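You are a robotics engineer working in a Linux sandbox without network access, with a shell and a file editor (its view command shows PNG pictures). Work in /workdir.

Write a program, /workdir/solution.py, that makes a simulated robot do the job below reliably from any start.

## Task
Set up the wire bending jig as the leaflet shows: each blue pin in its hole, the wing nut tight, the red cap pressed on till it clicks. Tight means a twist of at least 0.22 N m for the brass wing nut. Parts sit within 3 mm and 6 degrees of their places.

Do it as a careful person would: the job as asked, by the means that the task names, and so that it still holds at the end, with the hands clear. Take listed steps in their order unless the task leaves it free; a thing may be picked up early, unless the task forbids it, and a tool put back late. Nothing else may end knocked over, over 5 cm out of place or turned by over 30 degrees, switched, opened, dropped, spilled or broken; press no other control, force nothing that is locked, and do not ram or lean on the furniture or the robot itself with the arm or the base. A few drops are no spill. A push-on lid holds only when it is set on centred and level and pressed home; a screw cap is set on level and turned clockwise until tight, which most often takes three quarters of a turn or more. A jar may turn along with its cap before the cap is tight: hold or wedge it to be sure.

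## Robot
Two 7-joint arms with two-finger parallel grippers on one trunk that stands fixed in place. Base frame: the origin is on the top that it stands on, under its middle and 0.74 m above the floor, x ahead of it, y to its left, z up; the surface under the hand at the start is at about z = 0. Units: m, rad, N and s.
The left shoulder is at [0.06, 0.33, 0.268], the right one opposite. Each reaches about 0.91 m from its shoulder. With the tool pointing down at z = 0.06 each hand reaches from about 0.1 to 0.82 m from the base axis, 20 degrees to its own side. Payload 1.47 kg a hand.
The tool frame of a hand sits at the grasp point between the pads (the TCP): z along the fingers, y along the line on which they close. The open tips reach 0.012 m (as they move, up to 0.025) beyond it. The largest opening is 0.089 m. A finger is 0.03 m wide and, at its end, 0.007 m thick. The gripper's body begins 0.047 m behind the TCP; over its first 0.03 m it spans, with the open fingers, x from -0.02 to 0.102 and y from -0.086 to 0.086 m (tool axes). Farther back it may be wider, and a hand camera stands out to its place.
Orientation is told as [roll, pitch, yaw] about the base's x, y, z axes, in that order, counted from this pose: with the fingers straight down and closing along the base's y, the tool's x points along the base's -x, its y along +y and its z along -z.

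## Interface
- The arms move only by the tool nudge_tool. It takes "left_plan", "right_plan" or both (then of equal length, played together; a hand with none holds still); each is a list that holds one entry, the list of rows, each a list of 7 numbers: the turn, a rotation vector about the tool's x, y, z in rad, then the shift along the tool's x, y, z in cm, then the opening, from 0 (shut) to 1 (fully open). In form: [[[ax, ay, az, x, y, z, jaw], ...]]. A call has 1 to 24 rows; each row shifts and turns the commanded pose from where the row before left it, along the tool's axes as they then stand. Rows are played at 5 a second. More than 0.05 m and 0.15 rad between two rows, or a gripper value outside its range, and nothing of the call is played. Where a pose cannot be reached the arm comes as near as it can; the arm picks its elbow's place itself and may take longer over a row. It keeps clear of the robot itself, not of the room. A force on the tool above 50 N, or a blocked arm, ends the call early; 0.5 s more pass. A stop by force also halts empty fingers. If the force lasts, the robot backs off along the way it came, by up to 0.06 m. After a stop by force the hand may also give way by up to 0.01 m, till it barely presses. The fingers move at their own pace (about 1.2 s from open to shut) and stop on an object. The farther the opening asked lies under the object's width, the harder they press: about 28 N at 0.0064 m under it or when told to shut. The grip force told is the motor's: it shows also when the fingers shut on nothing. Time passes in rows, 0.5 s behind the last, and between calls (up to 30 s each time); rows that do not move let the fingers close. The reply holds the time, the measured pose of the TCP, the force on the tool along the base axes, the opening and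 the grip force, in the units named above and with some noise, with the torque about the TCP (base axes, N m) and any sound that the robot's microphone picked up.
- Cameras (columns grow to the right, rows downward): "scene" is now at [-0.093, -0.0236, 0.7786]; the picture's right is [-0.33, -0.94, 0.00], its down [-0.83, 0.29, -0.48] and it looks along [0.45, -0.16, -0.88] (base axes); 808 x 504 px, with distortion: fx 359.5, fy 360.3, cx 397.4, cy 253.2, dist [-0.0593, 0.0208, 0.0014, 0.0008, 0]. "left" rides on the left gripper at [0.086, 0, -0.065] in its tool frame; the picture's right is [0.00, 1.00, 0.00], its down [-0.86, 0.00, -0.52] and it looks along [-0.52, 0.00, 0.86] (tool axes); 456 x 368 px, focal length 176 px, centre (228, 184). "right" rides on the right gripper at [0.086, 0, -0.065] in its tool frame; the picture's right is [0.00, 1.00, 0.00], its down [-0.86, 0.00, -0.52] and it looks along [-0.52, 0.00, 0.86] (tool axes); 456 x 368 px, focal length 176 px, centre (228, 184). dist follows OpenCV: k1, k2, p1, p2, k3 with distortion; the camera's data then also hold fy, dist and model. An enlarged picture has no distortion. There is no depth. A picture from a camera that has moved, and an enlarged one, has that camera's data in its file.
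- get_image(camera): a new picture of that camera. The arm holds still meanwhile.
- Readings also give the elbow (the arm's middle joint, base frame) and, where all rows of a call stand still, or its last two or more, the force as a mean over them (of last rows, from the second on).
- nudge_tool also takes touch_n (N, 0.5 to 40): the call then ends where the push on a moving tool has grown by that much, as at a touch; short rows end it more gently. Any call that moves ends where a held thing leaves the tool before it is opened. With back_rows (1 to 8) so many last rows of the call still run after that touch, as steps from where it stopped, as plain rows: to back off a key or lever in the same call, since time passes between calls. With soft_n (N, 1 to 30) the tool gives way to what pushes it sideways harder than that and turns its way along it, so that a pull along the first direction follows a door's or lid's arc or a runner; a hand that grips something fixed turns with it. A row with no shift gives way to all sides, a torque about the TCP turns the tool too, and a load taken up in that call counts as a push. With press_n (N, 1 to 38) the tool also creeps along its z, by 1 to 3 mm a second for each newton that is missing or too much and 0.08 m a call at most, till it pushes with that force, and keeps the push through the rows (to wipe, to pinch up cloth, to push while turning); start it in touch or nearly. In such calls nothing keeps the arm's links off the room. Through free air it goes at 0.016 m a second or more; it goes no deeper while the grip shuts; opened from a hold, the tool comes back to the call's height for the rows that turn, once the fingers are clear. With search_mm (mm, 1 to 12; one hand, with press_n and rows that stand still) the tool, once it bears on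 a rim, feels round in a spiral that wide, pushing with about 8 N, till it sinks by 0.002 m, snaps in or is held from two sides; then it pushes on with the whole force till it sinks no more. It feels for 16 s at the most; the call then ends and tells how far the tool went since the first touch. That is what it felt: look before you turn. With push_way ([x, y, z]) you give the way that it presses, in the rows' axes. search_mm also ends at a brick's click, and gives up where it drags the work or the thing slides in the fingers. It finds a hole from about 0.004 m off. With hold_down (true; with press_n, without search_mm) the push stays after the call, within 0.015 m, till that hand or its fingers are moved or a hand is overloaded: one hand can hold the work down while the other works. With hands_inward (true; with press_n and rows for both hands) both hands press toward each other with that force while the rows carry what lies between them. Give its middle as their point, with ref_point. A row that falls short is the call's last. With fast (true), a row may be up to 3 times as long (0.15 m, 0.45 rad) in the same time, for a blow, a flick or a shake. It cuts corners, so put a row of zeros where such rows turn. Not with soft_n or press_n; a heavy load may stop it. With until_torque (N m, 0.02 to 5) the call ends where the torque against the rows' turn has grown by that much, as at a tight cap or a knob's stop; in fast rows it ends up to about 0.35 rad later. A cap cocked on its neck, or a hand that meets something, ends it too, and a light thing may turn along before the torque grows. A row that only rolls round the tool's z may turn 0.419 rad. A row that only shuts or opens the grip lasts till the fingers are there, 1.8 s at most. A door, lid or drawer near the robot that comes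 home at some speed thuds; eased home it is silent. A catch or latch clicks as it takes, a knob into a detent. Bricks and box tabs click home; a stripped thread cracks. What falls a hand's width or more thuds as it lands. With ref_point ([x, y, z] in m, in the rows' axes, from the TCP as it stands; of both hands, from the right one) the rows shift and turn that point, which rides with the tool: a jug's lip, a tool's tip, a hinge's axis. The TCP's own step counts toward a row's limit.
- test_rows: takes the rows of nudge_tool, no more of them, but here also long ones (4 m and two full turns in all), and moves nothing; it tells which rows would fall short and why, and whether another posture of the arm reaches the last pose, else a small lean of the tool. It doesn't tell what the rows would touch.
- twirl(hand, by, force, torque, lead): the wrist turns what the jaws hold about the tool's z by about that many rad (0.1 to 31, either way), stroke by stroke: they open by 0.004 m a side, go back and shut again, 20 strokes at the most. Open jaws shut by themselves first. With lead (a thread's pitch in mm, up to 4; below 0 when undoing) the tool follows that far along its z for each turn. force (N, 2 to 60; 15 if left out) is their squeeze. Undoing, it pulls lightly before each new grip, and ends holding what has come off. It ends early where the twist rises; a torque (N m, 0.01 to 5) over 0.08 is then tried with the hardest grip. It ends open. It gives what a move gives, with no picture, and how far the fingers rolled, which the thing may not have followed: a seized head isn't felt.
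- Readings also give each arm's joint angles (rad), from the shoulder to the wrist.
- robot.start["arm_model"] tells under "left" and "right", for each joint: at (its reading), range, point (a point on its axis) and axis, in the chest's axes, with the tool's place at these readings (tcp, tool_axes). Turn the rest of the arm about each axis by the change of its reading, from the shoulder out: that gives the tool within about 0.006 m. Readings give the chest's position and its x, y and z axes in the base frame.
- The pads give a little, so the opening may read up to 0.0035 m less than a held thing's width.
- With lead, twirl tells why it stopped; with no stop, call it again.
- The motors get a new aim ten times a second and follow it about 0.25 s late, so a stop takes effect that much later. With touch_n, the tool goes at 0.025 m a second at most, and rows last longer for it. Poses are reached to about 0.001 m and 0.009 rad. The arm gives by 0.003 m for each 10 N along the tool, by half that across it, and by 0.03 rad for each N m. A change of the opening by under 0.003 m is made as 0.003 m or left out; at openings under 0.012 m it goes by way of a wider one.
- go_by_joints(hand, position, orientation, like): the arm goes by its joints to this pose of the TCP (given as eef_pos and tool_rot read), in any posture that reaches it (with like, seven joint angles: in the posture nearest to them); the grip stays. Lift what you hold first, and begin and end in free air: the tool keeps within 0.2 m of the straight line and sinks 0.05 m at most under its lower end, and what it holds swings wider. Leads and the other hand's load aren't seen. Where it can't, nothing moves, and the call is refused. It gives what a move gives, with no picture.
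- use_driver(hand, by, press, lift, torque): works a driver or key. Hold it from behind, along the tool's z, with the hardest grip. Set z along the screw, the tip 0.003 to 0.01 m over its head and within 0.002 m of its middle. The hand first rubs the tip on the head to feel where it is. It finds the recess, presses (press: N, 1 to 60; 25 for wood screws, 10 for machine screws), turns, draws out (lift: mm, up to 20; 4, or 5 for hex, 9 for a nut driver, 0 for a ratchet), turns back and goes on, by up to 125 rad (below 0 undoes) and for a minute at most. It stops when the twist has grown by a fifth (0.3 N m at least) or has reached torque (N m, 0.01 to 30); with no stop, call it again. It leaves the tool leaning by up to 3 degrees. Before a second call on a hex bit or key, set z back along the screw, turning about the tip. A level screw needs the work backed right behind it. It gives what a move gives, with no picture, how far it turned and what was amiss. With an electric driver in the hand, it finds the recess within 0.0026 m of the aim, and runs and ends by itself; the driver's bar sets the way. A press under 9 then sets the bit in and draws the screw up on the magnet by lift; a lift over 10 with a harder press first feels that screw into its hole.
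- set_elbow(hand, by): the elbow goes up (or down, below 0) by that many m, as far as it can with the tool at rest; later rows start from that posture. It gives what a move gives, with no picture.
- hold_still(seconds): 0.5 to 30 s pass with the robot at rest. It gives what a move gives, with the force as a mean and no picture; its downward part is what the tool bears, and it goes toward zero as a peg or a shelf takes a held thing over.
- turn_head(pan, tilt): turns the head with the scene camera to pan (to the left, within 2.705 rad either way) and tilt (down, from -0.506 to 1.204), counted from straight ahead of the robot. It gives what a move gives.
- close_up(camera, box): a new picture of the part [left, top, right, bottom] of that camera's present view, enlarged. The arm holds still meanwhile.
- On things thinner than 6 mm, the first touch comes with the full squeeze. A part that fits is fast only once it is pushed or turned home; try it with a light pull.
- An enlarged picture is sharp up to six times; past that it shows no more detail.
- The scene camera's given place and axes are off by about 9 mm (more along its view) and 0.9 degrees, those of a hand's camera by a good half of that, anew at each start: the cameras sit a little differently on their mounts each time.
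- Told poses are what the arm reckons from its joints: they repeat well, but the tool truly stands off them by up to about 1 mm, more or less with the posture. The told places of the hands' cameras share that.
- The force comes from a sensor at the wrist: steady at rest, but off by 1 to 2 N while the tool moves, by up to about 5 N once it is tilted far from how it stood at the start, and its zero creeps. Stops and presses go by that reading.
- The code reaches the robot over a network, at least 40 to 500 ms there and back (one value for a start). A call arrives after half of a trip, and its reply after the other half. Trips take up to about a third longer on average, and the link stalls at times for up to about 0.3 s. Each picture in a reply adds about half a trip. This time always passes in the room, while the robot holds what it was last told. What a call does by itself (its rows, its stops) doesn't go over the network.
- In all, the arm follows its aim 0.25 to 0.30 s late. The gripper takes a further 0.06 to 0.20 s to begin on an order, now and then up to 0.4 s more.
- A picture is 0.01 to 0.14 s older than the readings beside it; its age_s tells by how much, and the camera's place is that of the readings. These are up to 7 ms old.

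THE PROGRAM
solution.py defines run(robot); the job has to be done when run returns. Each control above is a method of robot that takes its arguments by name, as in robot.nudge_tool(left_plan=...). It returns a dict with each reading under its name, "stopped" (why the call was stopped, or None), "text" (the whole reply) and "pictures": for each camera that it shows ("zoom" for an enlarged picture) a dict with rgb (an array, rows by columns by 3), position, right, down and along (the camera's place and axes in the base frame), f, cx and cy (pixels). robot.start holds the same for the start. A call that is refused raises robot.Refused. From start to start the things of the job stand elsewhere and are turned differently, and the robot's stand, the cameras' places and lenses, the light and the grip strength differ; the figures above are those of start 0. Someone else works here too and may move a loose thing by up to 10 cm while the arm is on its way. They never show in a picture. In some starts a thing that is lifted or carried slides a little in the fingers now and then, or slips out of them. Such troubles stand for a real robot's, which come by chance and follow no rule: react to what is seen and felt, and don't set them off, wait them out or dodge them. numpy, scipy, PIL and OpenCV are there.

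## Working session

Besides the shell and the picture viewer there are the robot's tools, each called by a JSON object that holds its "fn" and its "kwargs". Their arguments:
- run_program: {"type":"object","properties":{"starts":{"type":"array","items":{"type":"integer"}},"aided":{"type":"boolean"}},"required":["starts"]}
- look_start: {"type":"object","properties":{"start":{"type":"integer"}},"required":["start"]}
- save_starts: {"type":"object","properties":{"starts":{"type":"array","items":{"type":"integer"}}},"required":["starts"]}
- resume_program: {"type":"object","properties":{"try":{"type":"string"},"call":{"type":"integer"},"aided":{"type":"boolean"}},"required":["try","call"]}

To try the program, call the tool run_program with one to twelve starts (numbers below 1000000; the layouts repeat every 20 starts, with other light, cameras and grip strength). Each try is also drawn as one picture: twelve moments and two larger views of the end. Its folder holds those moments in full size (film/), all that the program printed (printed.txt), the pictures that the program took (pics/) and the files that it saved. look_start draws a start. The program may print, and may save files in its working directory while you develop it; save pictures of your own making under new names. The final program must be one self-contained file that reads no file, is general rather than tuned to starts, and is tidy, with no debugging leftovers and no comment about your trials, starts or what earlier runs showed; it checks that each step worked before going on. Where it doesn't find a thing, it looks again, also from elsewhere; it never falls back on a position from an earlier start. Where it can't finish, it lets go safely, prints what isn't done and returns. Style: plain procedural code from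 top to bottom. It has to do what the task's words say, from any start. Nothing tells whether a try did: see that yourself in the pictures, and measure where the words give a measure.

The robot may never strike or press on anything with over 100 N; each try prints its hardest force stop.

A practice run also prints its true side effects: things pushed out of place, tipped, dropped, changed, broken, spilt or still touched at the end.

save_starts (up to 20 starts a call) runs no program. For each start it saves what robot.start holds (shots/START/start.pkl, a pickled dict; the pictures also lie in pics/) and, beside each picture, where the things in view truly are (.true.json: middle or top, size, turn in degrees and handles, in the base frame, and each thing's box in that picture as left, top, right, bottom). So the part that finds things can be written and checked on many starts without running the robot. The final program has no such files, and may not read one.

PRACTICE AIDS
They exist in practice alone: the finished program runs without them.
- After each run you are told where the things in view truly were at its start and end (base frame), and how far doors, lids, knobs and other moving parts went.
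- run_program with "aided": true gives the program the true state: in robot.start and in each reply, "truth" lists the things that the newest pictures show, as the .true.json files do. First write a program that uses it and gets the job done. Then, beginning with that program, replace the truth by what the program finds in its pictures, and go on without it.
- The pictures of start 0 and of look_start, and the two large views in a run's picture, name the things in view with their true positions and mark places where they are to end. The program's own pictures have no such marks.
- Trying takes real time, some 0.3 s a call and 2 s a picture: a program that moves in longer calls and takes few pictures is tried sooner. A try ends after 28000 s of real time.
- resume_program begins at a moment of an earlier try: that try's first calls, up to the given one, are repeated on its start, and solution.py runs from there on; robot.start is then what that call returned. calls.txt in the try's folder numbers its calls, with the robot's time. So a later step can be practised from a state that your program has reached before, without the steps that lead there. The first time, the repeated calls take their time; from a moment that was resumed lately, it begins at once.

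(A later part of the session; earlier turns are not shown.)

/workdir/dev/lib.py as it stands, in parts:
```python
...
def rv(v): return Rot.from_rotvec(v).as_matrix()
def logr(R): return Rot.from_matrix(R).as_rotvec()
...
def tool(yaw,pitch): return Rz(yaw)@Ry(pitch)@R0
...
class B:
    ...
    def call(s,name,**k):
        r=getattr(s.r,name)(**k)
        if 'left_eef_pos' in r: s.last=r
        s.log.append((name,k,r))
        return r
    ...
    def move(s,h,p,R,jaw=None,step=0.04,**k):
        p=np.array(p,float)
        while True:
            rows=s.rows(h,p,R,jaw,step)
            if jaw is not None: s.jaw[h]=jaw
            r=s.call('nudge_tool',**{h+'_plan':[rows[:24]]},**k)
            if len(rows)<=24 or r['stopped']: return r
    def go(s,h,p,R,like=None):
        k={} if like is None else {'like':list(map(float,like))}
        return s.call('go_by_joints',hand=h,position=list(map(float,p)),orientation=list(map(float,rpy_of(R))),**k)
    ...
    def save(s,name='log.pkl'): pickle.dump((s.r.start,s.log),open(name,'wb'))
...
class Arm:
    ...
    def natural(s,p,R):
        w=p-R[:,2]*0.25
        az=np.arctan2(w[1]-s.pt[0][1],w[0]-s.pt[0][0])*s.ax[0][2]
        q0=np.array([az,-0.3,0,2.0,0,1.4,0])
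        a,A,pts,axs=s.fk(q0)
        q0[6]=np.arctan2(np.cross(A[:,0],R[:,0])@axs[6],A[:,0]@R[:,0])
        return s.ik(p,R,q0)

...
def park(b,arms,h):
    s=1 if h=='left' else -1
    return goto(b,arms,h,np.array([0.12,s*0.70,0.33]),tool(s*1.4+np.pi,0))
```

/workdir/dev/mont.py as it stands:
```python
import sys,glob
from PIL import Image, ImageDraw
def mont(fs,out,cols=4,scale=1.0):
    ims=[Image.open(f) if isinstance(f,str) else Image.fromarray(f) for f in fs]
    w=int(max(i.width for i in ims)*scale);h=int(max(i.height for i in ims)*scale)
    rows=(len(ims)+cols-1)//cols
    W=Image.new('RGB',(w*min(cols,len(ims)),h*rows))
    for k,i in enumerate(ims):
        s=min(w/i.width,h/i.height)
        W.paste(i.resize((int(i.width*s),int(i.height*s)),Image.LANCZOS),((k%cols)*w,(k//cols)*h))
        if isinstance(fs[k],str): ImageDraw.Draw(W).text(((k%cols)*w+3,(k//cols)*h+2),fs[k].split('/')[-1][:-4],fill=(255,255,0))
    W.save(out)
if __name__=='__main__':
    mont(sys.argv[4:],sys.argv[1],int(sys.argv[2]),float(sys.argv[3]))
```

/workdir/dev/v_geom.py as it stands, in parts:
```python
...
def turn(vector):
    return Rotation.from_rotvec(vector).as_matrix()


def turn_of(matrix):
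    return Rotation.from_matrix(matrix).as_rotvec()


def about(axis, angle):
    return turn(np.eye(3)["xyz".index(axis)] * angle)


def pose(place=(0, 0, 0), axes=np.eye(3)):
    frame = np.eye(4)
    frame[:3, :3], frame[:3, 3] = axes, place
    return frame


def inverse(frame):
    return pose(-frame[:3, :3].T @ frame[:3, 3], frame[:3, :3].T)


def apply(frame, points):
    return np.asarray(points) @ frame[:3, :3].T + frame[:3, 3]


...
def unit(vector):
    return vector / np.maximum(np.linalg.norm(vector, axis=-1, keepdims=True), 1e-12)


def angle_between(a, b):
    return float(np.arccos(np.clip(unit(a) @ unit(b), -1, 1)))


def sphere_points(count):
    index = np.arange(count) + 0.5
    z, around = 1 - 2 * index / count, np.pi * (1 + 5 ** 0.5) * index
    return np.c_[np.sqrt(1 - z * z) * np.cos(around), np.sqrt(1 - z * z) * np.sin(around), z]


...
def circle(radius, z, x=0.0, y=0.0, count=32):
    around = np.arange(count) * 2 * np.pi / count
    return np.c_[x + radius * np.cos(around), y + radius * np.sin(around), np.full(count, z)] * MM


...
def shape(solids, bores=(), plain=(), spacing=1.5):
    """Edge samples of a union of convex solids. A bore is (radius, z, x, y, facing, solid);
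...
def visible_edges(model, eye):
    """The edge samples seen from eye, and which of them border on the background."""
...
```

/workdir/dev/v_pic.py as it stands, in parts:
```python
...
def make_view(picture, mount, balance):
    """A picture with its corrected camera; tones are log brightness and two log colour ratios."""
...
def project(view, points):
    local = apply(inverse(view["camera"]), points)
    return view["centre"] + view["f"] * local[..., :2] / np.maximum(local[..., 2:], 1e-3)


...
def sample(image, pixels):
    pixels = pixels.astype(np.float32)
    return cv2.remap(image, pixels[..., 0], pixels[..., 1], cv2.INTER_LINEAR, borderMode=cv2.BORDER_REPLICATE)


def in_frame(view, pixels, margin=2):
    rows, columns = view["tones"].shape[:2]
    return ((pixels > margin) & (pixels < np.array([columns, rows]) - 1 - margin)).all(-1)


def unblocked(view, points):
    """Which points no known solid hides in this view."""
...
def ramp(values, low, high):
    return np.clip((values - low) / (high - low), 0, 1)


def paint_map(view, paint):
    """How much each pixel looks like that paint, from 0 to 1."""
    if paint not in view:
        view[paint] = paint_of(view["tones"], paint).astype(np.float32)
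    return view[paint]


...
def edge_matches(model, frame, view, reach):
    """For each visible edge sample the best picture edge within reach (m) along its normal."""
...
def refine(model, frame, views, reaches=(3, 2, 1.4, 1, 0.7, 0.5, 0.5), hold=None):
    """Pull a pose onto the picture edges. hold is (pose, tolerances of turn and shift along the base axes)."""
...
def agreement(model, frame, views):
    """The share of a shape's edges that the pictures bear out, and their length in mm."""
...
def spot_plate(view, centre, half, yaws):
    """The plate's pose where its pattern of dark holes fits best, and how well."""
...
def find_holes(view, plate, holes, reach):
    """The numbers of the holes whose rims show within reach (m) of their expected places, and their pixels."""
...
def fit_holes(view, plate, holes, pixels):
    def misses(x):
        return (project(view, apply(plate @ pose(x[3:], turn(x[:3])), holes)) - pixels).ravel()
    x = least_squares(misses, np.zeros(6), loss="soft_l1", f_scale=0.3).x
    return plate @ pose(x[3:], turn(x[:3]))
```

```bash
cd /workdir; cat > dev/v_parts.py <<'E'


# ---------------------------------------------------------------- the jig

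def hole(row, column):
    """A place of the plate's grid as the leaflet shows it from above, from the middle of the plate's top."""
    return np.array([60 - 30 * row, 90 - 30 * column, 0]) * MM


def ring(radius, height, bevel, mouth):
    half = height / 2
    return shape([rod(radius, -half, half, bevel)],
                 [(r, side * z, 0, 0, side, 0) for side in (1, -1) for r, z in ((mouth, half), (6.35, half + 6.35 - mouth))])


def wing(side):
    return np.array([(side * x, y, z) for x, z in WING for y in (-D['wt'], D['wt'])]) * MM


PIXEL_SHIFT = 0.5
HOLE_RADIUS = 6.35 * MM
HOLES = np.array([hole(row, column) for row in range(5) for column in range(5) if (row, column) != (4, 1)])
BLANKS = np.array([hole(row + 0.5, column + 0.5) for row in range(4) for column in range(4)] + [hole(row, 5) for row in range(5)])
D=dict(wt=2.0,hr=8.3,hh=6,nb=4.5,pb=1.5,bb=0.7,bm=7.3,sb=0.7,sm=7.3,cr=12.7,cb=0.7,cm=7.3,kh=9,kp=11,gh=12,gp=11,go=15,gr=4.6,gc=0,km=7.3,kb=0.7,kt=3,kr=3,
  lr=14,lm=7.3,lw=6,lh=5,hw=8.5,hl=122,hb=2,pr=6,ko=15)
WING = [(6, -5), (16, 0), (20, 6), (19.5, 12), (15, 15), (10, 12.5), (6, 5)]
def make_parts():
  d=D
  return {
    "pin": dict(ring(6, 40, d['pb'], 6.35) and shape([rod(6, -20, 20, d['pb'])]), paint="blue", symmetry="ends"),
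    "black former": dict(ring(15, 16, d['bb'], d['bm']), paint="black", symmetry="ends"),
    "brass former": dict(ring(11, 16, d['sb'], d['sm']), paint="brass", symmetry="ends"),
    "collar": dict(ring(d['cr'], 10, d['cb'], d['cm']), paint="white", symmetry="ends"),
    "cap": dict(shape([np.vstack([circle(11 - d['kb'], -8), circle(11, -8 + d['kb']), circle(11, 8-d['kt']), circle(11-d['kr']/2.5, 8-d['kt']/4),circle(11-d['kr']*1.5, 8)])],
                      [(d['km'], -8, 0, 0, -1, 0), (6.1, -7, 0, 0, -1, 0)]), paint="red", symmetry="round"),
    "block": dict(shape([box((-9, 9), (-24, 24), (-d['kh'], d['kh']))] + [rod(6, -d['kh'] - d['kp'], -d['kh'], 1.2, 0, y) for y in (-d['ko'], d['ko'])], plain=(1, 2)),
                  paint="yellow", symmetry="half"),
    "bar": dict(shape([box((-26, 26), (-10, 10), (-d['gh']/2, d['gh']/2)), rod(d['pr'], -d['gh']/2-d['gp'], -d['gh']/2, 1.2, d['gc']+d['go'], 0)],
                      [(d['gr'], side * d['gh']/2, d['gc']-d['go'], 0, side, 0) for side in (1, -1)], plain=(1,)), paint="green", symmetry="none"),
    "nut": dict(shape([rod(d['hr'], -d['hh'], d['hh'], 0.7), wing(1), wing(-1)], [(d['nb'], side * d['hh'], 0, 0, side, 0) for side in (1, -1)]),
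                paint="brass", symmetry="half"),
    "lever": dict(shape([rod(d['lr'], -6, 6, 0.7), box((-125, -12), (-d['lw'], d['lw']), (-d['lh'], d['lh'])), box((-165, -d['hl']), (-d['hw'], d['hw']), (-6, 6), d['hb'])],
                        [(d['lm'], 6*side, 0, 0, side, 0) for side in (1,-1)], plain=(0, 1), spacing=2.5), paint="red", symmetry="none"),
  }
PARTS=make_parts()
E
cat > dev/v_search.py <<'E'


def trial_turns(symmetry):
    """Orientations that cover all the ways in which a part can lie."""
    axes = sphere_points(300 if symmetry in ("round", "ends") else 110)
    axes = axes[axes[:, 2] > -0.05] if symmetry == "ends" else axes
    spins = {"half": np.arange(0, np.pi, np.pi / 10), "none": np.arange(0, 2 * np.pi, np.pi / 10)}.get(symmetry, [0.0])
    tilts = turn(unit(np.cross(UP, axes)) * np.arccos(axes[:, 2:]))
    return np.concatenate([tilts @ about("z", spin) for spin in spins])


def templates(model):
    """For many lines of sight: edge samples, points inside the painted outline and points just outside it."""
    if "templates" not in model:
        sights, rows, chance = sphere_points(260), [], np.random.default_rng(0)
        for sight in sights:
            index, outline = visible_edges(model, sight)
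            size = model["length"][index] * np.linalg.norm(np.cross(model["along"][index], sight), axis=1) * np.where(outline, 1.0, 0.6)
            edge = index[np.searchsorted(np.cumsum(size), (np.arange(40) + 0.5) / 40 * size.sum())]
            border = np.cumsum(size * (outline & model["painted"][index]) + 1e-9)
            rim = index[np.searchsorted(border, (np.arange(14) + 0.5) / 14 * border[-1])]
            out = unit(np.cross(model["along"][rim], sight))
            out *= np.sign((out * (model["n1"][rim] + model["n2"][rim])).sum(1))[:, None]
            rows.append((model["at"][edge], model["along"][edge], model["at"][rim] - 2.2 * MM * out, model["at"][rim] + 2.2 * MM * out))
        model["templates"] = (cKDTree(sights), *(np.array(column) for column in zip(*rows)))
    return model["templates"]


def evidence(view, paint, centre, count):
    """The view re-aimed at centre, a mm to the pixel: eight maps of edges by direction, then paint and its lack."""
    eye = view["camera"][:3, 3]
    sight = unit(centre - eye)
    right = unit(np.cross(view["camera"][:3, 1], sight))
    axes = np.array([right, np.cross(sight, right), sight])
    ticks = (np.arange(-2 * count, 2 * count + 2) - 0.5) * 0.5 * MM
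    pixels = project(view, centre + ticks[None, :, None] * axes[0] + ticks[:, None, None] * axes[1])
    inside = in_frame(view, pixels).astype(np.float32)
    tones = cv2.GaussianBlur(sample(view["tones"], pixels), (0, 0), 0.8)
    down, across = np.gradient(tones, axis=(0, 1))
    xx, xy, yy = (across * across).sum(2), (across * down).sum(2), (down * down).sum(2)
    heading, strength = 0.5 * np.arctan2(2 * xy, xx - yy), np.sqrt(xx + yy)
    strength = ramp(strength - 0.8 * cv2.GaussianBlur(strength, (0, 0), 3), 0.0, 0.03) * inside
    size, spread = (2 * count + 1,) * 2, cv2.getStructuringElement(cv2.MORPH_ELLIPSE, (5, 5))
    maps = [cv2.GaussianBlur(cv2.dilate((strength * np.cos(heading - k * np.pi / 8) ** 8).astype(np.float32), spread), (0, 0), 1.5) for k in range(8)]
    painted = sample(paint_map(view, paint), pixels) * inside
    maps += [painted, 1 - painted]
    return np.array([cv2.resize(m, size, interpolation=cv2.INTER_AREA) for m in maps]), axes, np.linalg.norm(centre - eye)


def search(model, views, centre, spread, turns=None, count=10):
    """The few most promising poses of a part within spread (m) of centre."""
    turns = trial_turns(model["symmetry"]) if turns is None else turns
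    tree, edges, tangents, inner, outer = templates(model)
    reach = int(spread / (2 * MM))
    half = int(model["radius"] / MM * 1.3) + 4 * reach + 6
    ticks = np.arange(-reach, reach + 1) * 2 * MM
    places = np.stack(np.meshgrid(ticks, ticks, ticks), -1).reshape(-1, 3)
    places = places[np.linalg.norm(places, axis=1) <= spread]
    total = np.zeros((len(turns), len(places)), np.float32)
    for view in views:
        maps, axes, distance = evidence(view, model["paint"], centre, half)
        nearest = tree.query(-axes[2] @ turns)[1]
        local = np.concatenate([edges[nearest], inner[nearest], outer[nearest]], 1) @ (axes @ turns).transpose(0, 2, 1)
        cells = np.round(local[..., :2] * distance / (distance + local[..., 2:]) / MM).astype(int).clip(2 * reach - half, half - 2 * reach) + half - 2 * reach
        flat = tangents[nearest] @ (axes @ turns).transpose(0, 2, 1)
        layer = np.c_[np.round(np.arctan2(flat[..., 0], -flat[..., 1]) * 8 / np.pi).astype(int) % 8,
                      np.full(inner[nearest].shape[:2], 8), np.full(outer[nearest].shape[:2], 9)]
        windows = np.lib.stride_tricks.sliding_window_view(maps, (4 * reach + 1,) * 2, axis=(1, 2))
        response = np.zeros((len(turns), 4 * reach + 1, 4 * reach + 1), np.float32)
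        for k in range(layer.shape[1]):
            response += windows[layer[:, k], cells[:, k, 1], cells[:, k, 0]]
        shifts = np.round(places @ axes[:2].T / MM).astype(int).clip(-2 * reach, 2 * reach) + 2 * reach
        total += response[:, shifts[:, 1], shifts[:, 0]]
    chosen = []
    for number in np.argsort(-total.max(1))[:300]:
        frame = pose(centre + places[total[number].argmax()], turns[number])
        if all(turn_apart(model, frame, other) > 0.45 for other in chosen):
            chosen.append(frame)
            if len(chosen) == count:
                break
    return chosen


def turn_apart(model, a, b):
    """The angle between two poses of a part, its symmetry aside."""
    if model["symmetry"] in ("round", "ends"):
        angle = angle_between(a[:3, 2], b[:3, 2])
        return min(angle, np.pi - angle) if model["symmetry"] == "ends" else angle
    spins = (0, np.pi) if model["symmetry"] == "half" else (0,)
    return min(np.linalg.norm(turn_of(a[:3, :3].T @ b[:3, :3] @ about("z", spin))) for spin in spins)


def merit(model, frame, views):
    """Edges borne out less edges missed, with the paint inside the outline as a tie-breaker."""
    share, length = agreement(model, frame, views)
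    return (share - 0.4) * length


def locate(model, views, centre, spread, turns=None):
    """The pose of a part near centre that fits the views best, and the share of its edges borne out."""
    frames = [refine(model, frame, views, (4, 3, 2, 1.4, 1)) for frame in search(model, views, centre, spread, turns)]
    frames.sort(key=lambda frame: -merit(model, frame, views))
    frames = [refine(model, frame, views, (2, 1.4, 1, 0.7, 0.5)) for frame in frames[:3]]
    best = max(frames, key=lambda frame: merit(model, frame, views))
    return best, agreement(model, best, views)[0]
E
cat > dev/base.py <<'E'
import sys,pickle,time; sys.path.insert(0,'/workdir/dev')
for f in ('v_geom','v_pic','v_parts','v_search'): exec(open(f'/workdir/dev/{f}.py').read())
from mont import mont
np.set_printoptions(precision=3,suppress=True,linewidth=150)
def load(run):
    st,log=pickle.load(open(run+'/log.pkl','rb')); idx=pickle.load(open(run+'/idx.pkl','rb'))
    return st,log,idx
def draw(model,frame,view,scale=2,img=None):
    if img is None: img=cv2.resize(np.clip(view['rgb']*(120/view['rgb'].mean()),0,255).astype(np.uint8),None,fx=scale,fy=scale,interpolation=cv2.INTER_CUBIC)
    i,o=visible_edges(model,apply(inverse(frame),view['camera'][:3,3]))
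    P=apply(frame,model['at'][i]); k=unblocked(view,P)
    for p,oo in zip(project(view,P)[k],o[k]):
        cv2.circle(img,tuple(int(v) for v in np.clip((p+.5)*scale-.5,-999,9999)*16),14,(255,0,255) if oo else (0,255,255),-1,cv2.LINE_AA,4)
    return img
NAME={'blue forming pin':'pin','large black former':'black former','small brass former':'brass former','white pivot collar':'collar','red pivot cap':'cap','yellow stop block':'block','green clamp bar':'bar','brass wing nut':'nut','bending lever':'lever'}
def balance_of(v,F):
    px=project(v,apply(F,BLANKS)); return np.median(sample(v['tones'],px[None])[0,:,1:],0)
E
cat > dev/t_fit.py <<'E'
exec(open('/workdir/dev/base.py').read())
CAL=pickle.load(open('dev/cal.pkl','rb')); out=[]
for run in ['runs/007_start11','runs/008_start5','runs/008_start7']:
    st,log,idx=load(run)
    tr=st['truth']+[l[2] for l in log if l[0]=='get_image'][0]['truth']; T={t['name']:t for t in tr}
    for h,n in sorted({(h,n) for h,n,i in idx if n in NAME or n in('stud','post','cradle','head','handle')}):
        mount,F=CAL[run,h]; F=F@pose([0,-0.003,0])
        bal=np.mean([balance_of(make_view(log[i][2]['pictures']['zoom'],mount,(0,0)),F) for hh,m,i in idx if hh==h and m=='plate'],0)
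        V=[make_view(log[i][2]['pictures']['zoom'],mount,bal) for hh,m,i in idx if hh==h and m==n]
        if n not in NAME or n=='bending lever': out.append((run,n,V,F)); continue
        t=time.time(); c=np.array(T[n]['centre'])
        Fp,q=locate(PARTS[NAME[n]],V[:3],c,0.012); Fp=refine(PARTS[NAME[n]],Fp,V)
        print(run[-3:],n,len(V),bal,(Fp[:3,3]-c)/MM,'tilt',round(np.degrees(np.arccos(Fp[2,2]))),T[n]['tilt'],round(q,2),round(time.time()-t,1))
        out.append((run,NAME[n],V,Fp))
pickle.dump(out,open('dev/fits.pkl','wb'))
mont([draw(PARTS[n],F,V[1])[100:-100,150:-150] for run,n,V,F in out if n in PARTS],'pics/a.png',6,0.45)
E
python3 dev/t_fit.py
```

```text
t11 blue forming pin 5 [-0.041 -0.017] [-1.531 -0.602  0.059] tilt 0 0 0.81 0.5
t11 large black former 5 [-0.041 -0.017] [-1.408 -0.538  0.154] tilt 0 0 0.77 0.5
t11 small brass former 3 [-0.041 -0.017] [-0.909 -0.33  -0.099] tilt 0 0 0.78 0.4
t11 yellow stop block 2 [-0.041 -0.017] [-0.504 -0.302  5.897] tilt 2 0 0.55 0.7
t11 green clamp bar 3 [ 0.071 -0.057] [ 1.108 -0.714  5.366] tilt 15 15 0.75 0.9
t11 red pivot cap 4 [ 0.071 -0.057] [ 1.226  0.542 -2.017] tilt 180 0 0.54 0.4
t11 white pivot collar 4 [ 0.071 -0.057] [1.085 0.735 0.907] tilt 4 0 0.4 0.5
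rt5 small brass former 4 [-0.029 -0.031] [ 0.572 -0.147 -0.971] tilt 0 0 0.8 0.4
rt5 yellow stop block 7 [-0.029 -0.031] [ 0.744 -0.207  4.392] tilt 1 0 0.67 0.9
rt5 brass wing nut 4 [-0.03 -0.02] [-4.494  0.964 -0.239] tilt 90 90 0.49 0.8
rt5 green clamp bar 5 [-0.03 -0.02] [ 3.636 -4.309 -0.643] tilt 91 90 0.62 0.8
rt5 red pivot cap 4 [-0.03 -0.02] [-1.296 -0.854 -0.482] tilt 179 180 0.67 0.3
rt7 small brass former 4 [-0.044 -0.019] [ 0.717 -1.405 -1.045] tilt 0 180 0.76 0.3
rt7 yellow stop block 5 [-0.044 -0.019] [ 0.889 -0.541  4.249] tilt 3 3 0.63 0.8
rt7 brass wing nut 4 [-0.011 -0.044] [-1.286  4.907  0.584] tilt 90 90 0.62 0.6
rt7 green clamp bar 4 [-0.011 -0.044] [-1.826  0.922  5.164] tilt 9 9 0.75 0.8
rt7 red pivot cap 5 [-0.011 -0.044] [-1.135  0.884 -2.144] tilt 180 0 0.57 0.3
```

View /workdir/pics/a.png

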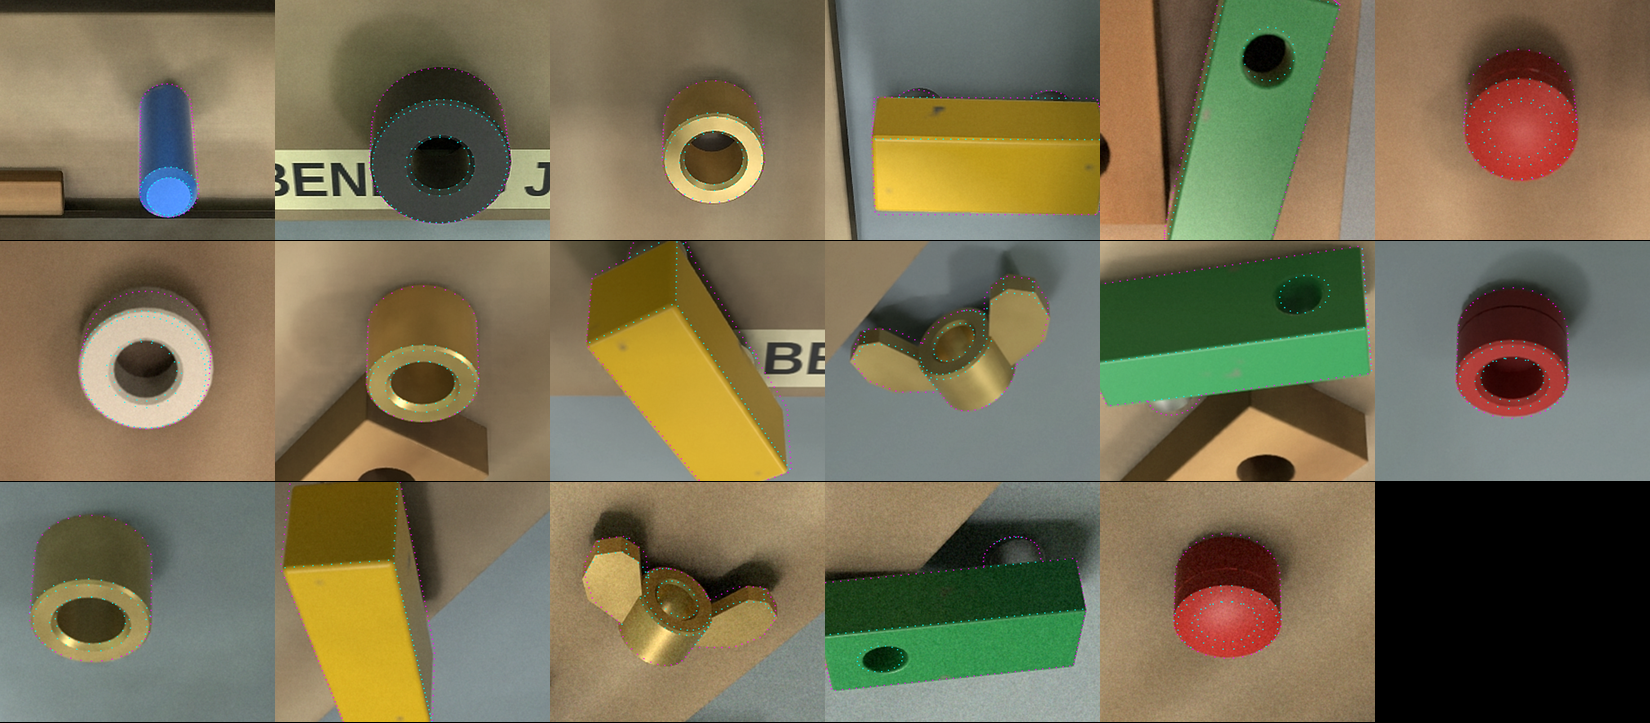

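```bash
cd /workdir; cat > dev/t_dims.py <<'E'
exec(open('/workdir/dev/base.py').read())
out=pickle.load(open('dev/fits.pkl','rb'))
def mk(n,d):
    if n=='pin': m=shape([rod(d['r'],-d['h'],d['h'],d['b'])])
    elif n in('black former','brass former','collar'):
        m=shape([rod(d['r'],-d['h'],d['h'],d['b'])],[(r,s*z,0,0,s,0) for s in(1,-1) for r,z in((d['m'],d['h']),(d['i'],d['h']-d['m']+d['i']))])
    elif n=='cap': m=shape([np.vstack([circle(d['r']-d['b'],-8),circle(d['r'],-8+d['b']),circle(d['r'],d['t']),circle(d['r']*0.7,d['t']+(d['h']-d['t'])*0.55),circle(d['r']*0.3,d['h']-0.09*(d['h']-d['t']))])],[(d['m'],-8,0,0,-1,0),(d['i'],-8+d['m']-d['i'],0,0,-1,0)])
    elif n=='block': m=shape([box((-d['w'],d['w']),(-d['l'],d['l']),(-d['h'],d['h']),d['b'])]+[rod(d['r'],-d['h']-d['p'],-d['h'],1.2,0,y) for y in(-d['o'],d['o'])],plain=(1,2))
    elif n=='bar': m=shape([box((-d['l'],d['l']),(-d['w'],d['w']),(-d['h'],d['h']),d['b']),rod(d['r'],-d['h']-d['p'],-d['h'],d['pb'],d['o'],0)],[(d['i'],s*d['h'],-d['q'],0,s,0) for s in(1,-1)],plain=(1,))
    elif n=='nut':
        W=[(d[f'x{k}'],d[f'z{k}']) for k in range(8)]
        m=shape([rod(d['r'],-d['h'],d['h'],d['b'])]+[np.array([(s*x,y,z) for x,z in W for y in(-d['t'],d['t'])])*MM for s in(1,-1)],[(r,s*z,0,0,s,0) for s in(1,-1) for r,z in((d['m'],d['h']),(d['i'],d['h']-d['m']+d['i']))],spacing=1.0)
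    m['paint']=PARTS[n]['paint']; m['symmetry']=PARTS[n]['symmetry']; return m
INIT={'pin':dict(r=6,h=20,b=1.5),'black former':dict(r=15,h=8,b=.6,m=7.3,i=6.4),'brass former':dict(r=11,h=8,b=.6,m=7.3,i=6.4),'collar':dict(r=12.8,h=5,b=.6,m=7.3,i=6.4),
'cap':dict(r=11,b=.6,t=5.5,h=8,m=7.3,i=6.2),'block':dict(w=8.5,l=23.5,h=9,b=.7,r=6,p=11,o=15),'bar':dict(l=26,w=9.5,h=6,b=.4,r=6,p=11,pb=1.2,o=15,q=15,i=4.6),
'nut':dict(r=8.3,h=6,b=.6,t=2,m=5,i=4.2,**{f'{a}{k}':v for k,p in enumerate([(6,-5),(16,0),(19.5,5),(20,10),(17,14.5),(13,14.5),(9,11),(6,4)]) for a,v in zip('xz',p)})}
def fine(m,F,V):
    tot=0;n=0
    for v in V:
        Fv=refine(m,F,[v],(0.7,0.5),hold=(F,[0.004]*3+[0.0002]*3))
        k=edge_matches(m,Fv,v,0.8*MM)
        tot+=(k['weight']*k['clarity']*np.exp(-(k['offset']/k['scale']/(0.3*MM))**2)).sum(); n+=k['weight'].sum()
    return tot/n
for n in sys.argv[1:]:
    d=dict(INIT[n]); S=[[V,F] for run,m,V,F in out if m==n]
    if n=='cap':
        for s in S:
            if s[1][2,3]>0.015: s[1]=pose(s[1][:3,3]+[0,0,0.002])
    for step in (0.8,0.4,0.2,0.1):
        for rep in range(2):
            m=mk(n,d)
            for s in S: s[1]=refine(m,s[1],s[0],(2,1.4,1,.7,.5))
            def score(d):
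                m=mk(n,d); return np.mean([fine(m,refine(m,F,V,(1,.6)),V) for V,F in S])
            best=score(d)
            for k in d:
                for sg in(1,-1):
                    e=dict(d); e[k]=round(e[k]+sg*step,2)
                    if k in('b','pb') and e[k]<0.05: continue
                    sc=score(e)
                    if sc>best: best,d=sc,e; break
    print(n,round(best,3),d,[(F[2,3]/MM).round(1) for V,F in S],flush=True)
    mont([draw(mk(n,d),F,v,3)[150:-150,200:-200] for V,F in S for v in V[:4]][:8],f'pics/dim_{n.replace(" ","")}.png',4,0.45)
E
(python3 dev/t_dims.py pin 'black former' 'brass former' collar cap block & python3 dev/t_dims.py nut bar; wait)
```

```text
pin 0.832 {'r': 6, 'h': 19.9, 'b': 1.5} [np.float64(34.2)]
black former 0.846 {'r': 15, 'h': 8.0, 'b': 0.5, 'm': 7.2, 'i': 7.2} [np.float64(22.1)]
brass former 0.824 {'r': 11, 'h': 7.9, 'b': 0.5, 'm': 7.1, 'i': 7.2} [np.float64(22.0), np.float64(21.0), np.float64(7.0)]
collar 0.832 {'r': 13.1, 'h': 4.5, 'b': 0.1, 'm': 7.2, 'i': 6.2} [np.float64(19.9)]
cap 0.81 {'r': 11, 'b': 1.5, 't': 5.8, 'h': 9.5, 'm': 7.9, 'i': 6.1} [np.float64(21.3), np.float64(8.3), np.float64(21.2)]
nut 0.815 {'r': 8.4, 'h': 6, 'b': 0.5, 't': 1.8, 'm': 5, 'i': 5.0, 'x0': 5.3, 'z0': -5.1, 'x1': 17.2, 'z1': 0, 'x2': 20.1, 'z2': 5.4, 'x3': 20, 'z3': 11.8, 'x4': 16.2, 'z4': 14.9, 'x5': 12.0, 'z5': 14.0, 'x6': 9.9, 'z6': 10.0, 'x7': 6.3, 'z7': 3.5} [np.float64(7.7), np.float64(22.6)]
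block 0.78 {'w': 8.9, 'l': 23.8, 'h': 8.8, 'b': 0.3, 'r': 6.0, 'p': 11.6, 'o': 15.0} [np.float64(21.2), np.float64(33.9), np.float64(34.8)]
bar 0.852 {'l': 25.9, 'w': 9.9, 'h': 6.4, 'b': 0.1, 'r': 5.9, 'p': 9.9, 'pb': 1.4, 'o': 15.9, 'q': 13.9, 'i': 4.5} [np.float64(27.2), np.float64(23.3), np.float64(19.0)]
```

```bash
cd /workdir; python3 -c "
from PIL import Image
a=Image.open('pics/dim_cap.png');b=Image.open('pics/dim_nut.png')
W=Image.new('RGB',(a.width,a.height+b.height));W.paste(a,(0,0));W.paste(b,(0,a.height));W.resize((W.width*9//10,W.height*9//10),Image.LANCZOS).save('pics/a.png')"
```

```text
(no output)
```

View /workdir/pics/a.png

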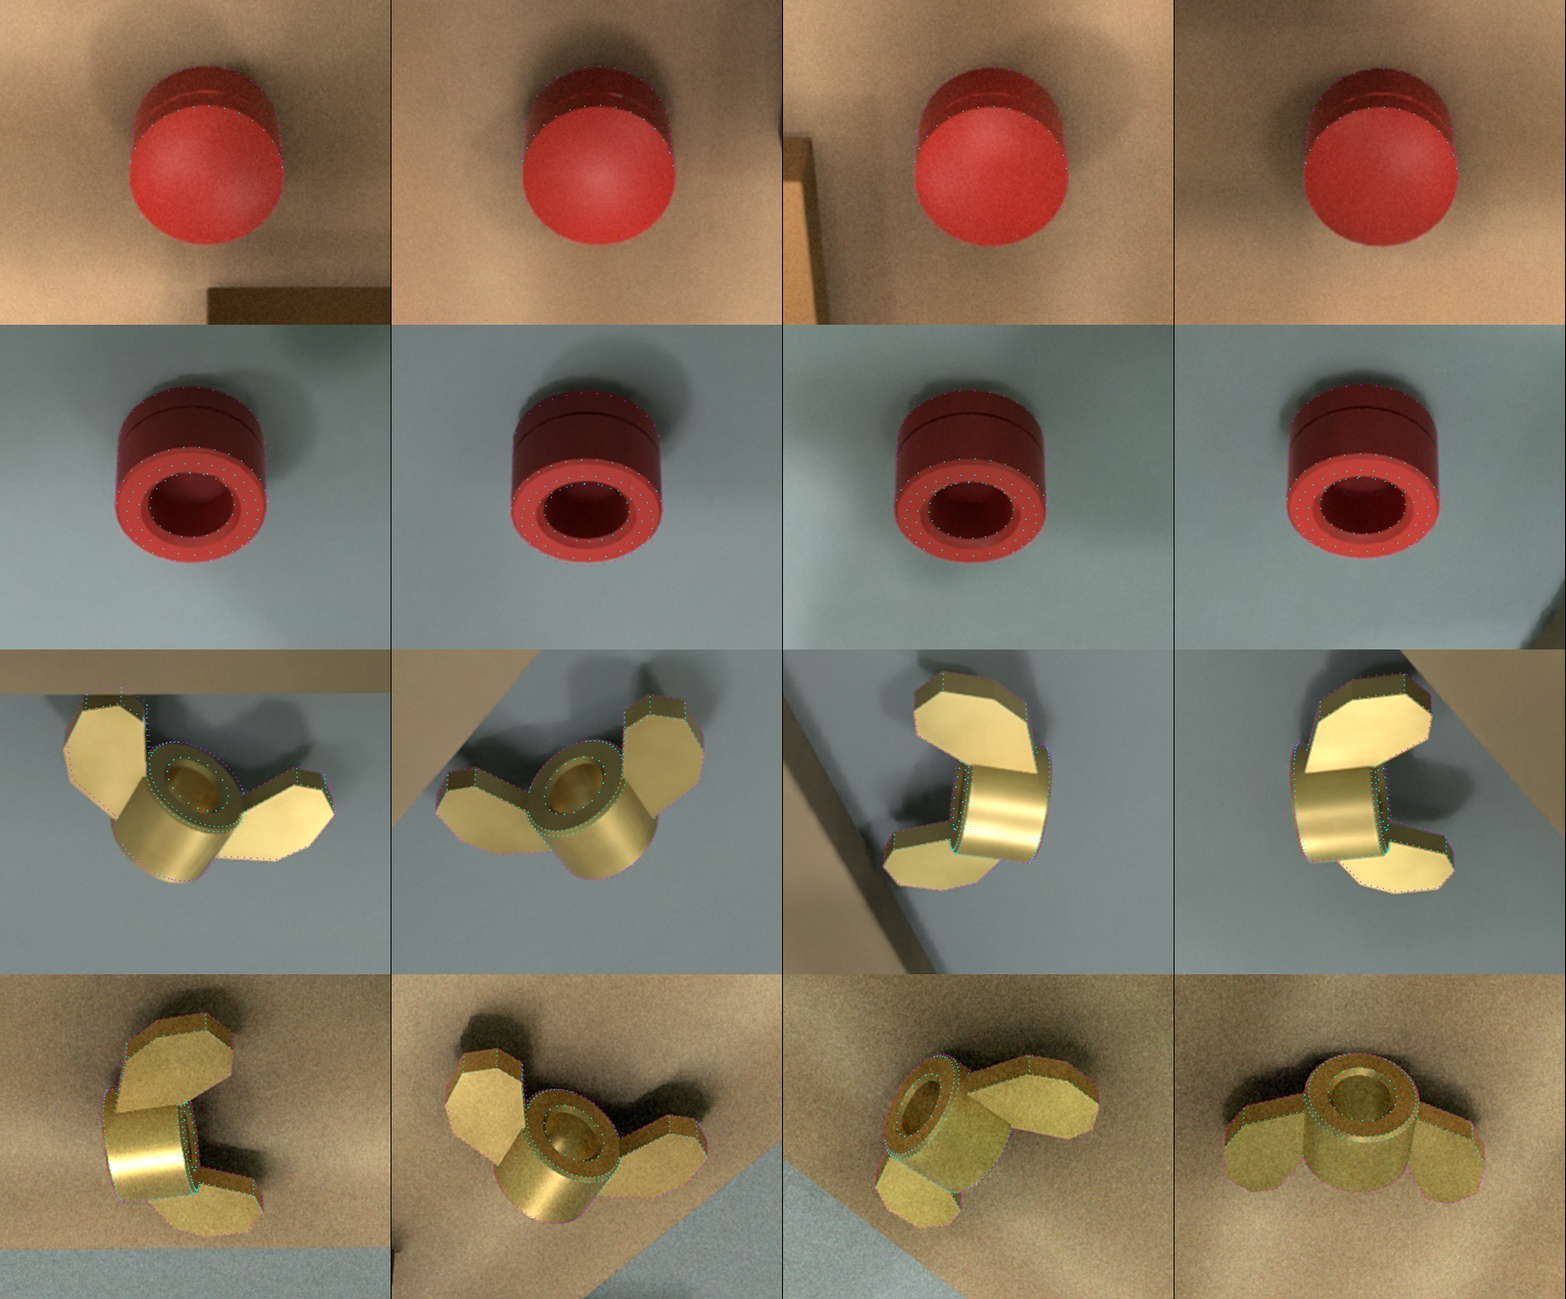

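```bash
cd /workdir; cat > dev/t_fix.py <<'E'
exec(open('/workdir/dev/base.py').read())
out=pickle.load(open('dev/fits.pkl','rb'))
def fine(m,F,V):
    tot=0;n=0
    for v in V:
        k=edge_matches(m,F,v,0.8*MM)
        if k is None: continue
        tot+=(k['weight']*k['clarity']*np.exp(-(k['offset']/k['scale']/(0.4*MM))**2)).sum(); n+=k['weight'].sum()
    return tot/max(n,1)
def anchor(V,F):
    r=[]
    for v in V:
        n,px=find_holes(v,F,HOLES,2.5*MM)
        if len(n)>=4:
            G=fit_holes(v,F,HOLES[n],px); v=dict(v,camera=F@inverse(G)@v['camera'])
        r.append(v)
    return r
def desc(mk,d,S,steps=(2,1,.5,.25,.1)):
    sc=lambda d:(lambda m:np.mean([fine(m,F,V) for V,F in S]))(mk(d))
    best=sc(d)
    for st in steps:
        for rep in range(3):
            for k in d:
                for sg in(1,-1):
                    e=dict(d);e[k]=round(e[k]+sg*st,2)
                    try: s=sc(e)
                    except Exception: continue
                    if s>best: best,d=s,e;break
    return best,d
ims=[]
for n,inits,mk in [('post',[dict(x=x,y=y,h=h,r=6,b=1.2) for x in range(48,62,2) for y in range(-90,-76,2) for h in(29,31,33)],lambda d:shape([rod(d['r'],-d['b'],d['h'],d['b'],d['x'],d['y'])])),
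  ('stud',[dict(x=-60,y=60,h=h,r=4,b=1.) for h in range(18,34,2)],lambda d:shape([rod(d['r'],-d['b'],d['h'],d['b'],d['x'],d['y'])]))]:
    S=[(anchor(V,F),F) for run,m,V,F in out if m==n]
    if n=='post':
        for i in inits: i['_']=0
    d=max(inits,key=lambda d:(lambda m:np.mean([fine(m,F,V) for V,F in S]))(mk(d)))
    b,d=desc(mk,d,S,(1,.5,.25,.1)); print(n,b,d)
V=[v for run,m,W,F in out if m in('head','handle') for v in W]
mk=lambda d:shape([rod(d['r'],-6,6,.5),box((-d['s'],-12),(-d['w'],d['w']),(-d['h'],d['g'])),box((-165,-d['s']),(-d['hw'],d['hw']),(-d['hh'],d['hg']),d['b'])],[(d['m'],6*s,0,0,s,0) for s in(1,-1)],spacing=2)
d=dict(r=14,s=122,w=6,h=5,g=5,hw=8.5,hh=6,hg=6,b=1.5,m=7.2)
F=pose([0.451,-0.345+0.0755,0.028],about('z',np.pi/2))
for i in range(2):
    F=refine(mk(d),F,V); b,d=desc(mk,d,[(V,F)],(1,.5,.25)); print('lever',b,d,F[:3,3],np.degrees(turn_of(F[:3,:3])))
CAL=pickle.load(open('dev/cal.pkl','rb'))
run='runs/008_start5'; st,log,idx=load(run); P=pose([0.385,-0.07,0.036])
T=[make_view(log[i][2]['pictures']['zoom'],np.eye(4),(0,0)) for h,n,i in idx if n=='scene']
v=T[1]; s,F=spot_plate(v,P[:3,3],(0.14,0.16),np.radians([-2,0,2]))
for reach in(7,2.5):
    n,px=find_holes(v,F,HOLES,reach*MM); F=fit_holes(v,F,HOLES[n],px)
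print(len(n),F[:3,3],np.degrees(turn_of(F[:3,:3])))
fix=P@inverse(F); img=np.zeros((520,1000,3),np.uint8)
xs,ys=np.meshgrid((220-np.arange(520))*MM,(500-np.arange(1000))*MM,indexing='ij')
for v in T[::-1]:
    v['camera']=fix@v['camera']; px=project(v,apply(P,np.dstack([xs,ys,0*xs-0.008]))); k=in_frame(v,px); img[k]=sample(v['rgb'],px)[k]
img=cv2.resize(img,None,fx=1.6,fy=1.6,interpolation=cv2.INTER_CUBIC)
for y in range(-450,500,50): cv2.line(img,(int((500-y)*1.6),0),(int((500-y)*1.6),900),(255,255,255),1); cv2.putText(img,str(y),(int((500-y)*1.6)+2,12),0,.45,(255,255,0))
for x in range(-250,220,50): cv2.line(img,(0,int((220-x)*1.6)),(1600,int((220-x)*1.6)),(255,255,255),1); cv2.putText(img,str(x),(2,int((220-x)*1.6)-2),0,.45,(255,255,0))
mont([img[:680]],'pics/a.png',1)
E
python3 dev/t_fix.py
```

```text
post 0.5816188652174841 {'x': 49.5, 'y': -80.35, 'h': 31.2, 'r': 6, 'b': 1.2, '_': 0}
stud 0.7170834399884741 {'x': -59.9, 'y': 60, 'h': 21, 'r': 3.9, 'b': 0.9}
lever 0.6729007735321161 {'r': 14, 's': 122.25, 'w': 6, 'h': 5, 'g': 5.5, 'hw': 8.75, 'hh': 6, 'hg': 5.5, 'b': 1.75, 'm': 7.2} [ 0.451 -0.269  0.028] [ 0.391  0.592 90.008]
lever 0.6920146993176752 {'r': 14, 's': 122.25, 'w': 6, 'h': 5, 'g': 5.75, 'hw': 8.75, 'hh': 6.25, 'hg': 5.5, 'b': 2.0, 'm': 7.2} [ 0.451 -0.269  0.028] [ 0.008  0.246 89.954]
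12 [ 0.346 -0.098  0.039] [-0.081  0.356 -0.575]
```

View /workdir/pics/a.png

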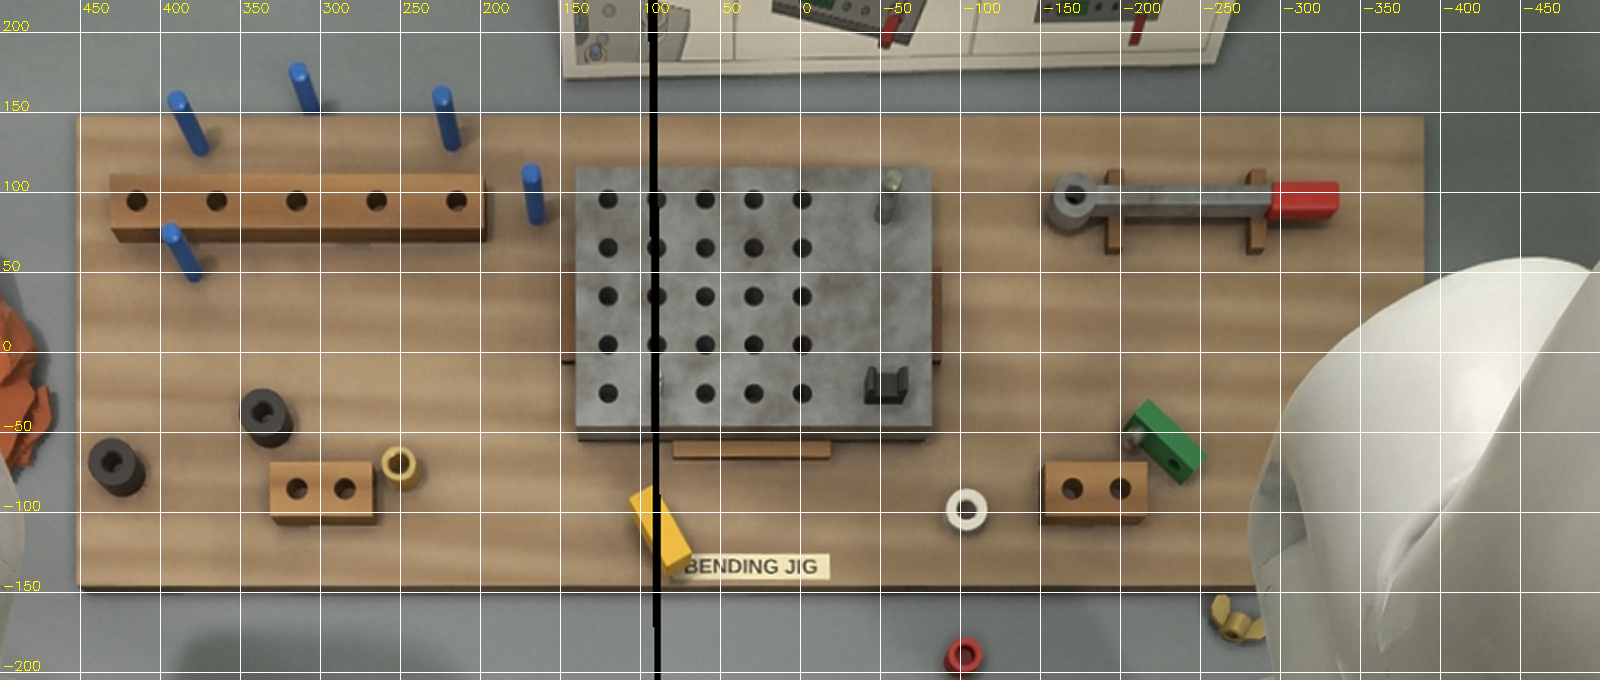

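```bash
cd /workdir
cat > solution.py <<'E'
import sys; sys.path.insert(0,'/workdir/dev')
from lib import *
np.set_printoptions(precision=2,suppress=True,linewidth=150)
def run(robot):
    b=B(robot); arms={h:Arm(robot.start,h) for h in ('left','right')}
    park(b,arms,'right'); f=open('out.txt','w')
    p=np.array([0.38,0.05,0.12]); R=tool(2.0,0)
    q,e=arms['left'].natural(p,R); b.go('left',p,R,q)
    def rep(tag):
        a,A=b.pose('left'); print(tag,(a-p)*1000,logr(A@R.T)*1000,b.last['left_joint angles'],round(b.last['t'],1),file=f)
    print(q,file=f); rep('go')
    rng=np.random.default_rng(0)
    for d in [(0,0,0),(0,0,-20),(0,0,-5),(0.2,0,0),(0.2,0,0),(0.2,0,0),(0.2,0,0),(0.2,0,0),(0.2,0,0),(0,0.4,0),(0,0.4,0),(0,0.4,0),(0,0,-2),(0,0,2),(0,0,-2),(0,0,2),(0,0,-1),(0,0,-1),(0,0,-1),(0,0,-1),(3,0,0),(-3,0,0),(0,3,0),(0,-3,0)]:
        d=np.array(d)/1000; p=p+d
        b.call('nudge_tool',left_plan=[[[0,0,0,*map(float,R.T@d*100),1]]]); rep(str(d*1000))
    for w in [(3,0,0),(3,0,0),(3,0,0),(3,0,0),(0,0,5),(0,0,5),(0,0,5)]:
        w=np.array(w)/1000; R2=rv(w)@R
        b.call('nudge_tool',left_plan=[[[*map(float,R.T@w),0,0,0,1]]]); R=R2; rep('r'+str(w*1000))
    for d in [(0,0,0),(.3,0,0),(.3,0,0),(0,.3,0),(0,.3,0)]:
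        p=p+np.array(d)/1000; b.go('left',p,R,b.last['left_joint angles']); rep('go'+str(d))
    print(b.call('test_rows',left_plan=[[[0,0,0,0,0,5,1],[0,0,0,-20,-20,0,1],[0,0,0,-80,0,0,1]]]),file=f)
    print(b.call('test_rows',left_plan=[[[0,0,0,0,0,5,1]]])['text'],file=f)
E
```

```text
(no output)
```

{"fn": "run_program", "kwargs": {"starts": [3]}}

```text
start 3: the program ran to its end; ended at 35 s after 40 calls; force stops 0; side effects: none; picture: runs/009_start3/film.png
truly, at the start (base frame, m): blue forming pin middle [0.522, 0.415, 0.02], turned -70.0 degrees; blue forming pin middle [0.536, 0.461, 0.006], turned 89.0 degrees; blue forming pin middle [0.512, 0.333, 0.034], turned 107.0 degrees; blue forming pin middle [0.49, -0.062, 0.034], turned 103.0 degrees; blue forming pin middle [0.523, 0.157, 0.02], turned 47.0 degrees; large black former middle [0.256, 0.134, 0.022], turned 129.0 degrees; large black former middle [0.285, 0.389, 0.022], turned 50.0 degrees; small brass former middle [0.281, 0.228, 0.022], turned 162.0 degrees; yellow stop block middle [0.204, 0.409, 0.019], turned -180.0 degrees; green clamp bar middle [0.198, -0.227, 0.014], turned 161.0 degrees; white pivot collar middle [0.24, -0.118, 0.019], turned 105.0 degrees; bending lever middle [0.45, -0.245, 0.028], turned 0.0 degrees; brass wing nut middle [0.289, -0.252, 0.022], turned 17.0 degrees; red pivot cap middle [0.197, -0.089, 0.008], turned -85.0 degrees; drilled jig plate middle [0.385, 0.03, 0.041], turned -90.0 degrees; bending jig work board middle [0.365, 0.03, 0.014], turned -90.0 degrees
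truly, at the end (base frame, m): blue forming pin middle [0.522, 0.415, 0.02], turned -70.0 degrees; blue forming pin middle [0.536, 0.461, 0.006], turned 89.0 degrees; blue forming pin middle [0.512, 0.333, 0.034], turned 107.0 degrees; blue forming pin middle [0.49, -0.062, 0.034], turned 103.0 degrees; blue forming pin middle [0.523, 0.157, 0.02], turned 47.0 degrees; large black former middle [0.256, 0.134, 0.022], turned 129.0 degrees; large black former middle [0.285, 0.389, 0.022], turned 50.0 degrees; small brass former middle [0.281, 0.228, 0.022], turned 162.0 degrees; yellow stop block middle [0.204, 0.409, 0.019], turned -180.0 degrees; green clamp bar middle [0.198, -0.227, 0.014], turned 161.0 degrees; white pivot collar middle [0.24, -0.118, 0.019], turned 105.0 degrees; bending lever middle [0.45, -0.245, 0.028], turned 0.0 degrees; brass wing nut middle [0.289, -0.252, 0.022], turned 17.0 degrees; red pivot cap middle [0.197, -0.089, 0.008], turned -85.0 degrees; drilled jig plate middle [0.385, 0.03, 0.041], turned -90.0 degrees; bending jig work board middle [0.365, 0.03, 0.014], turned -90.0 degrees
```

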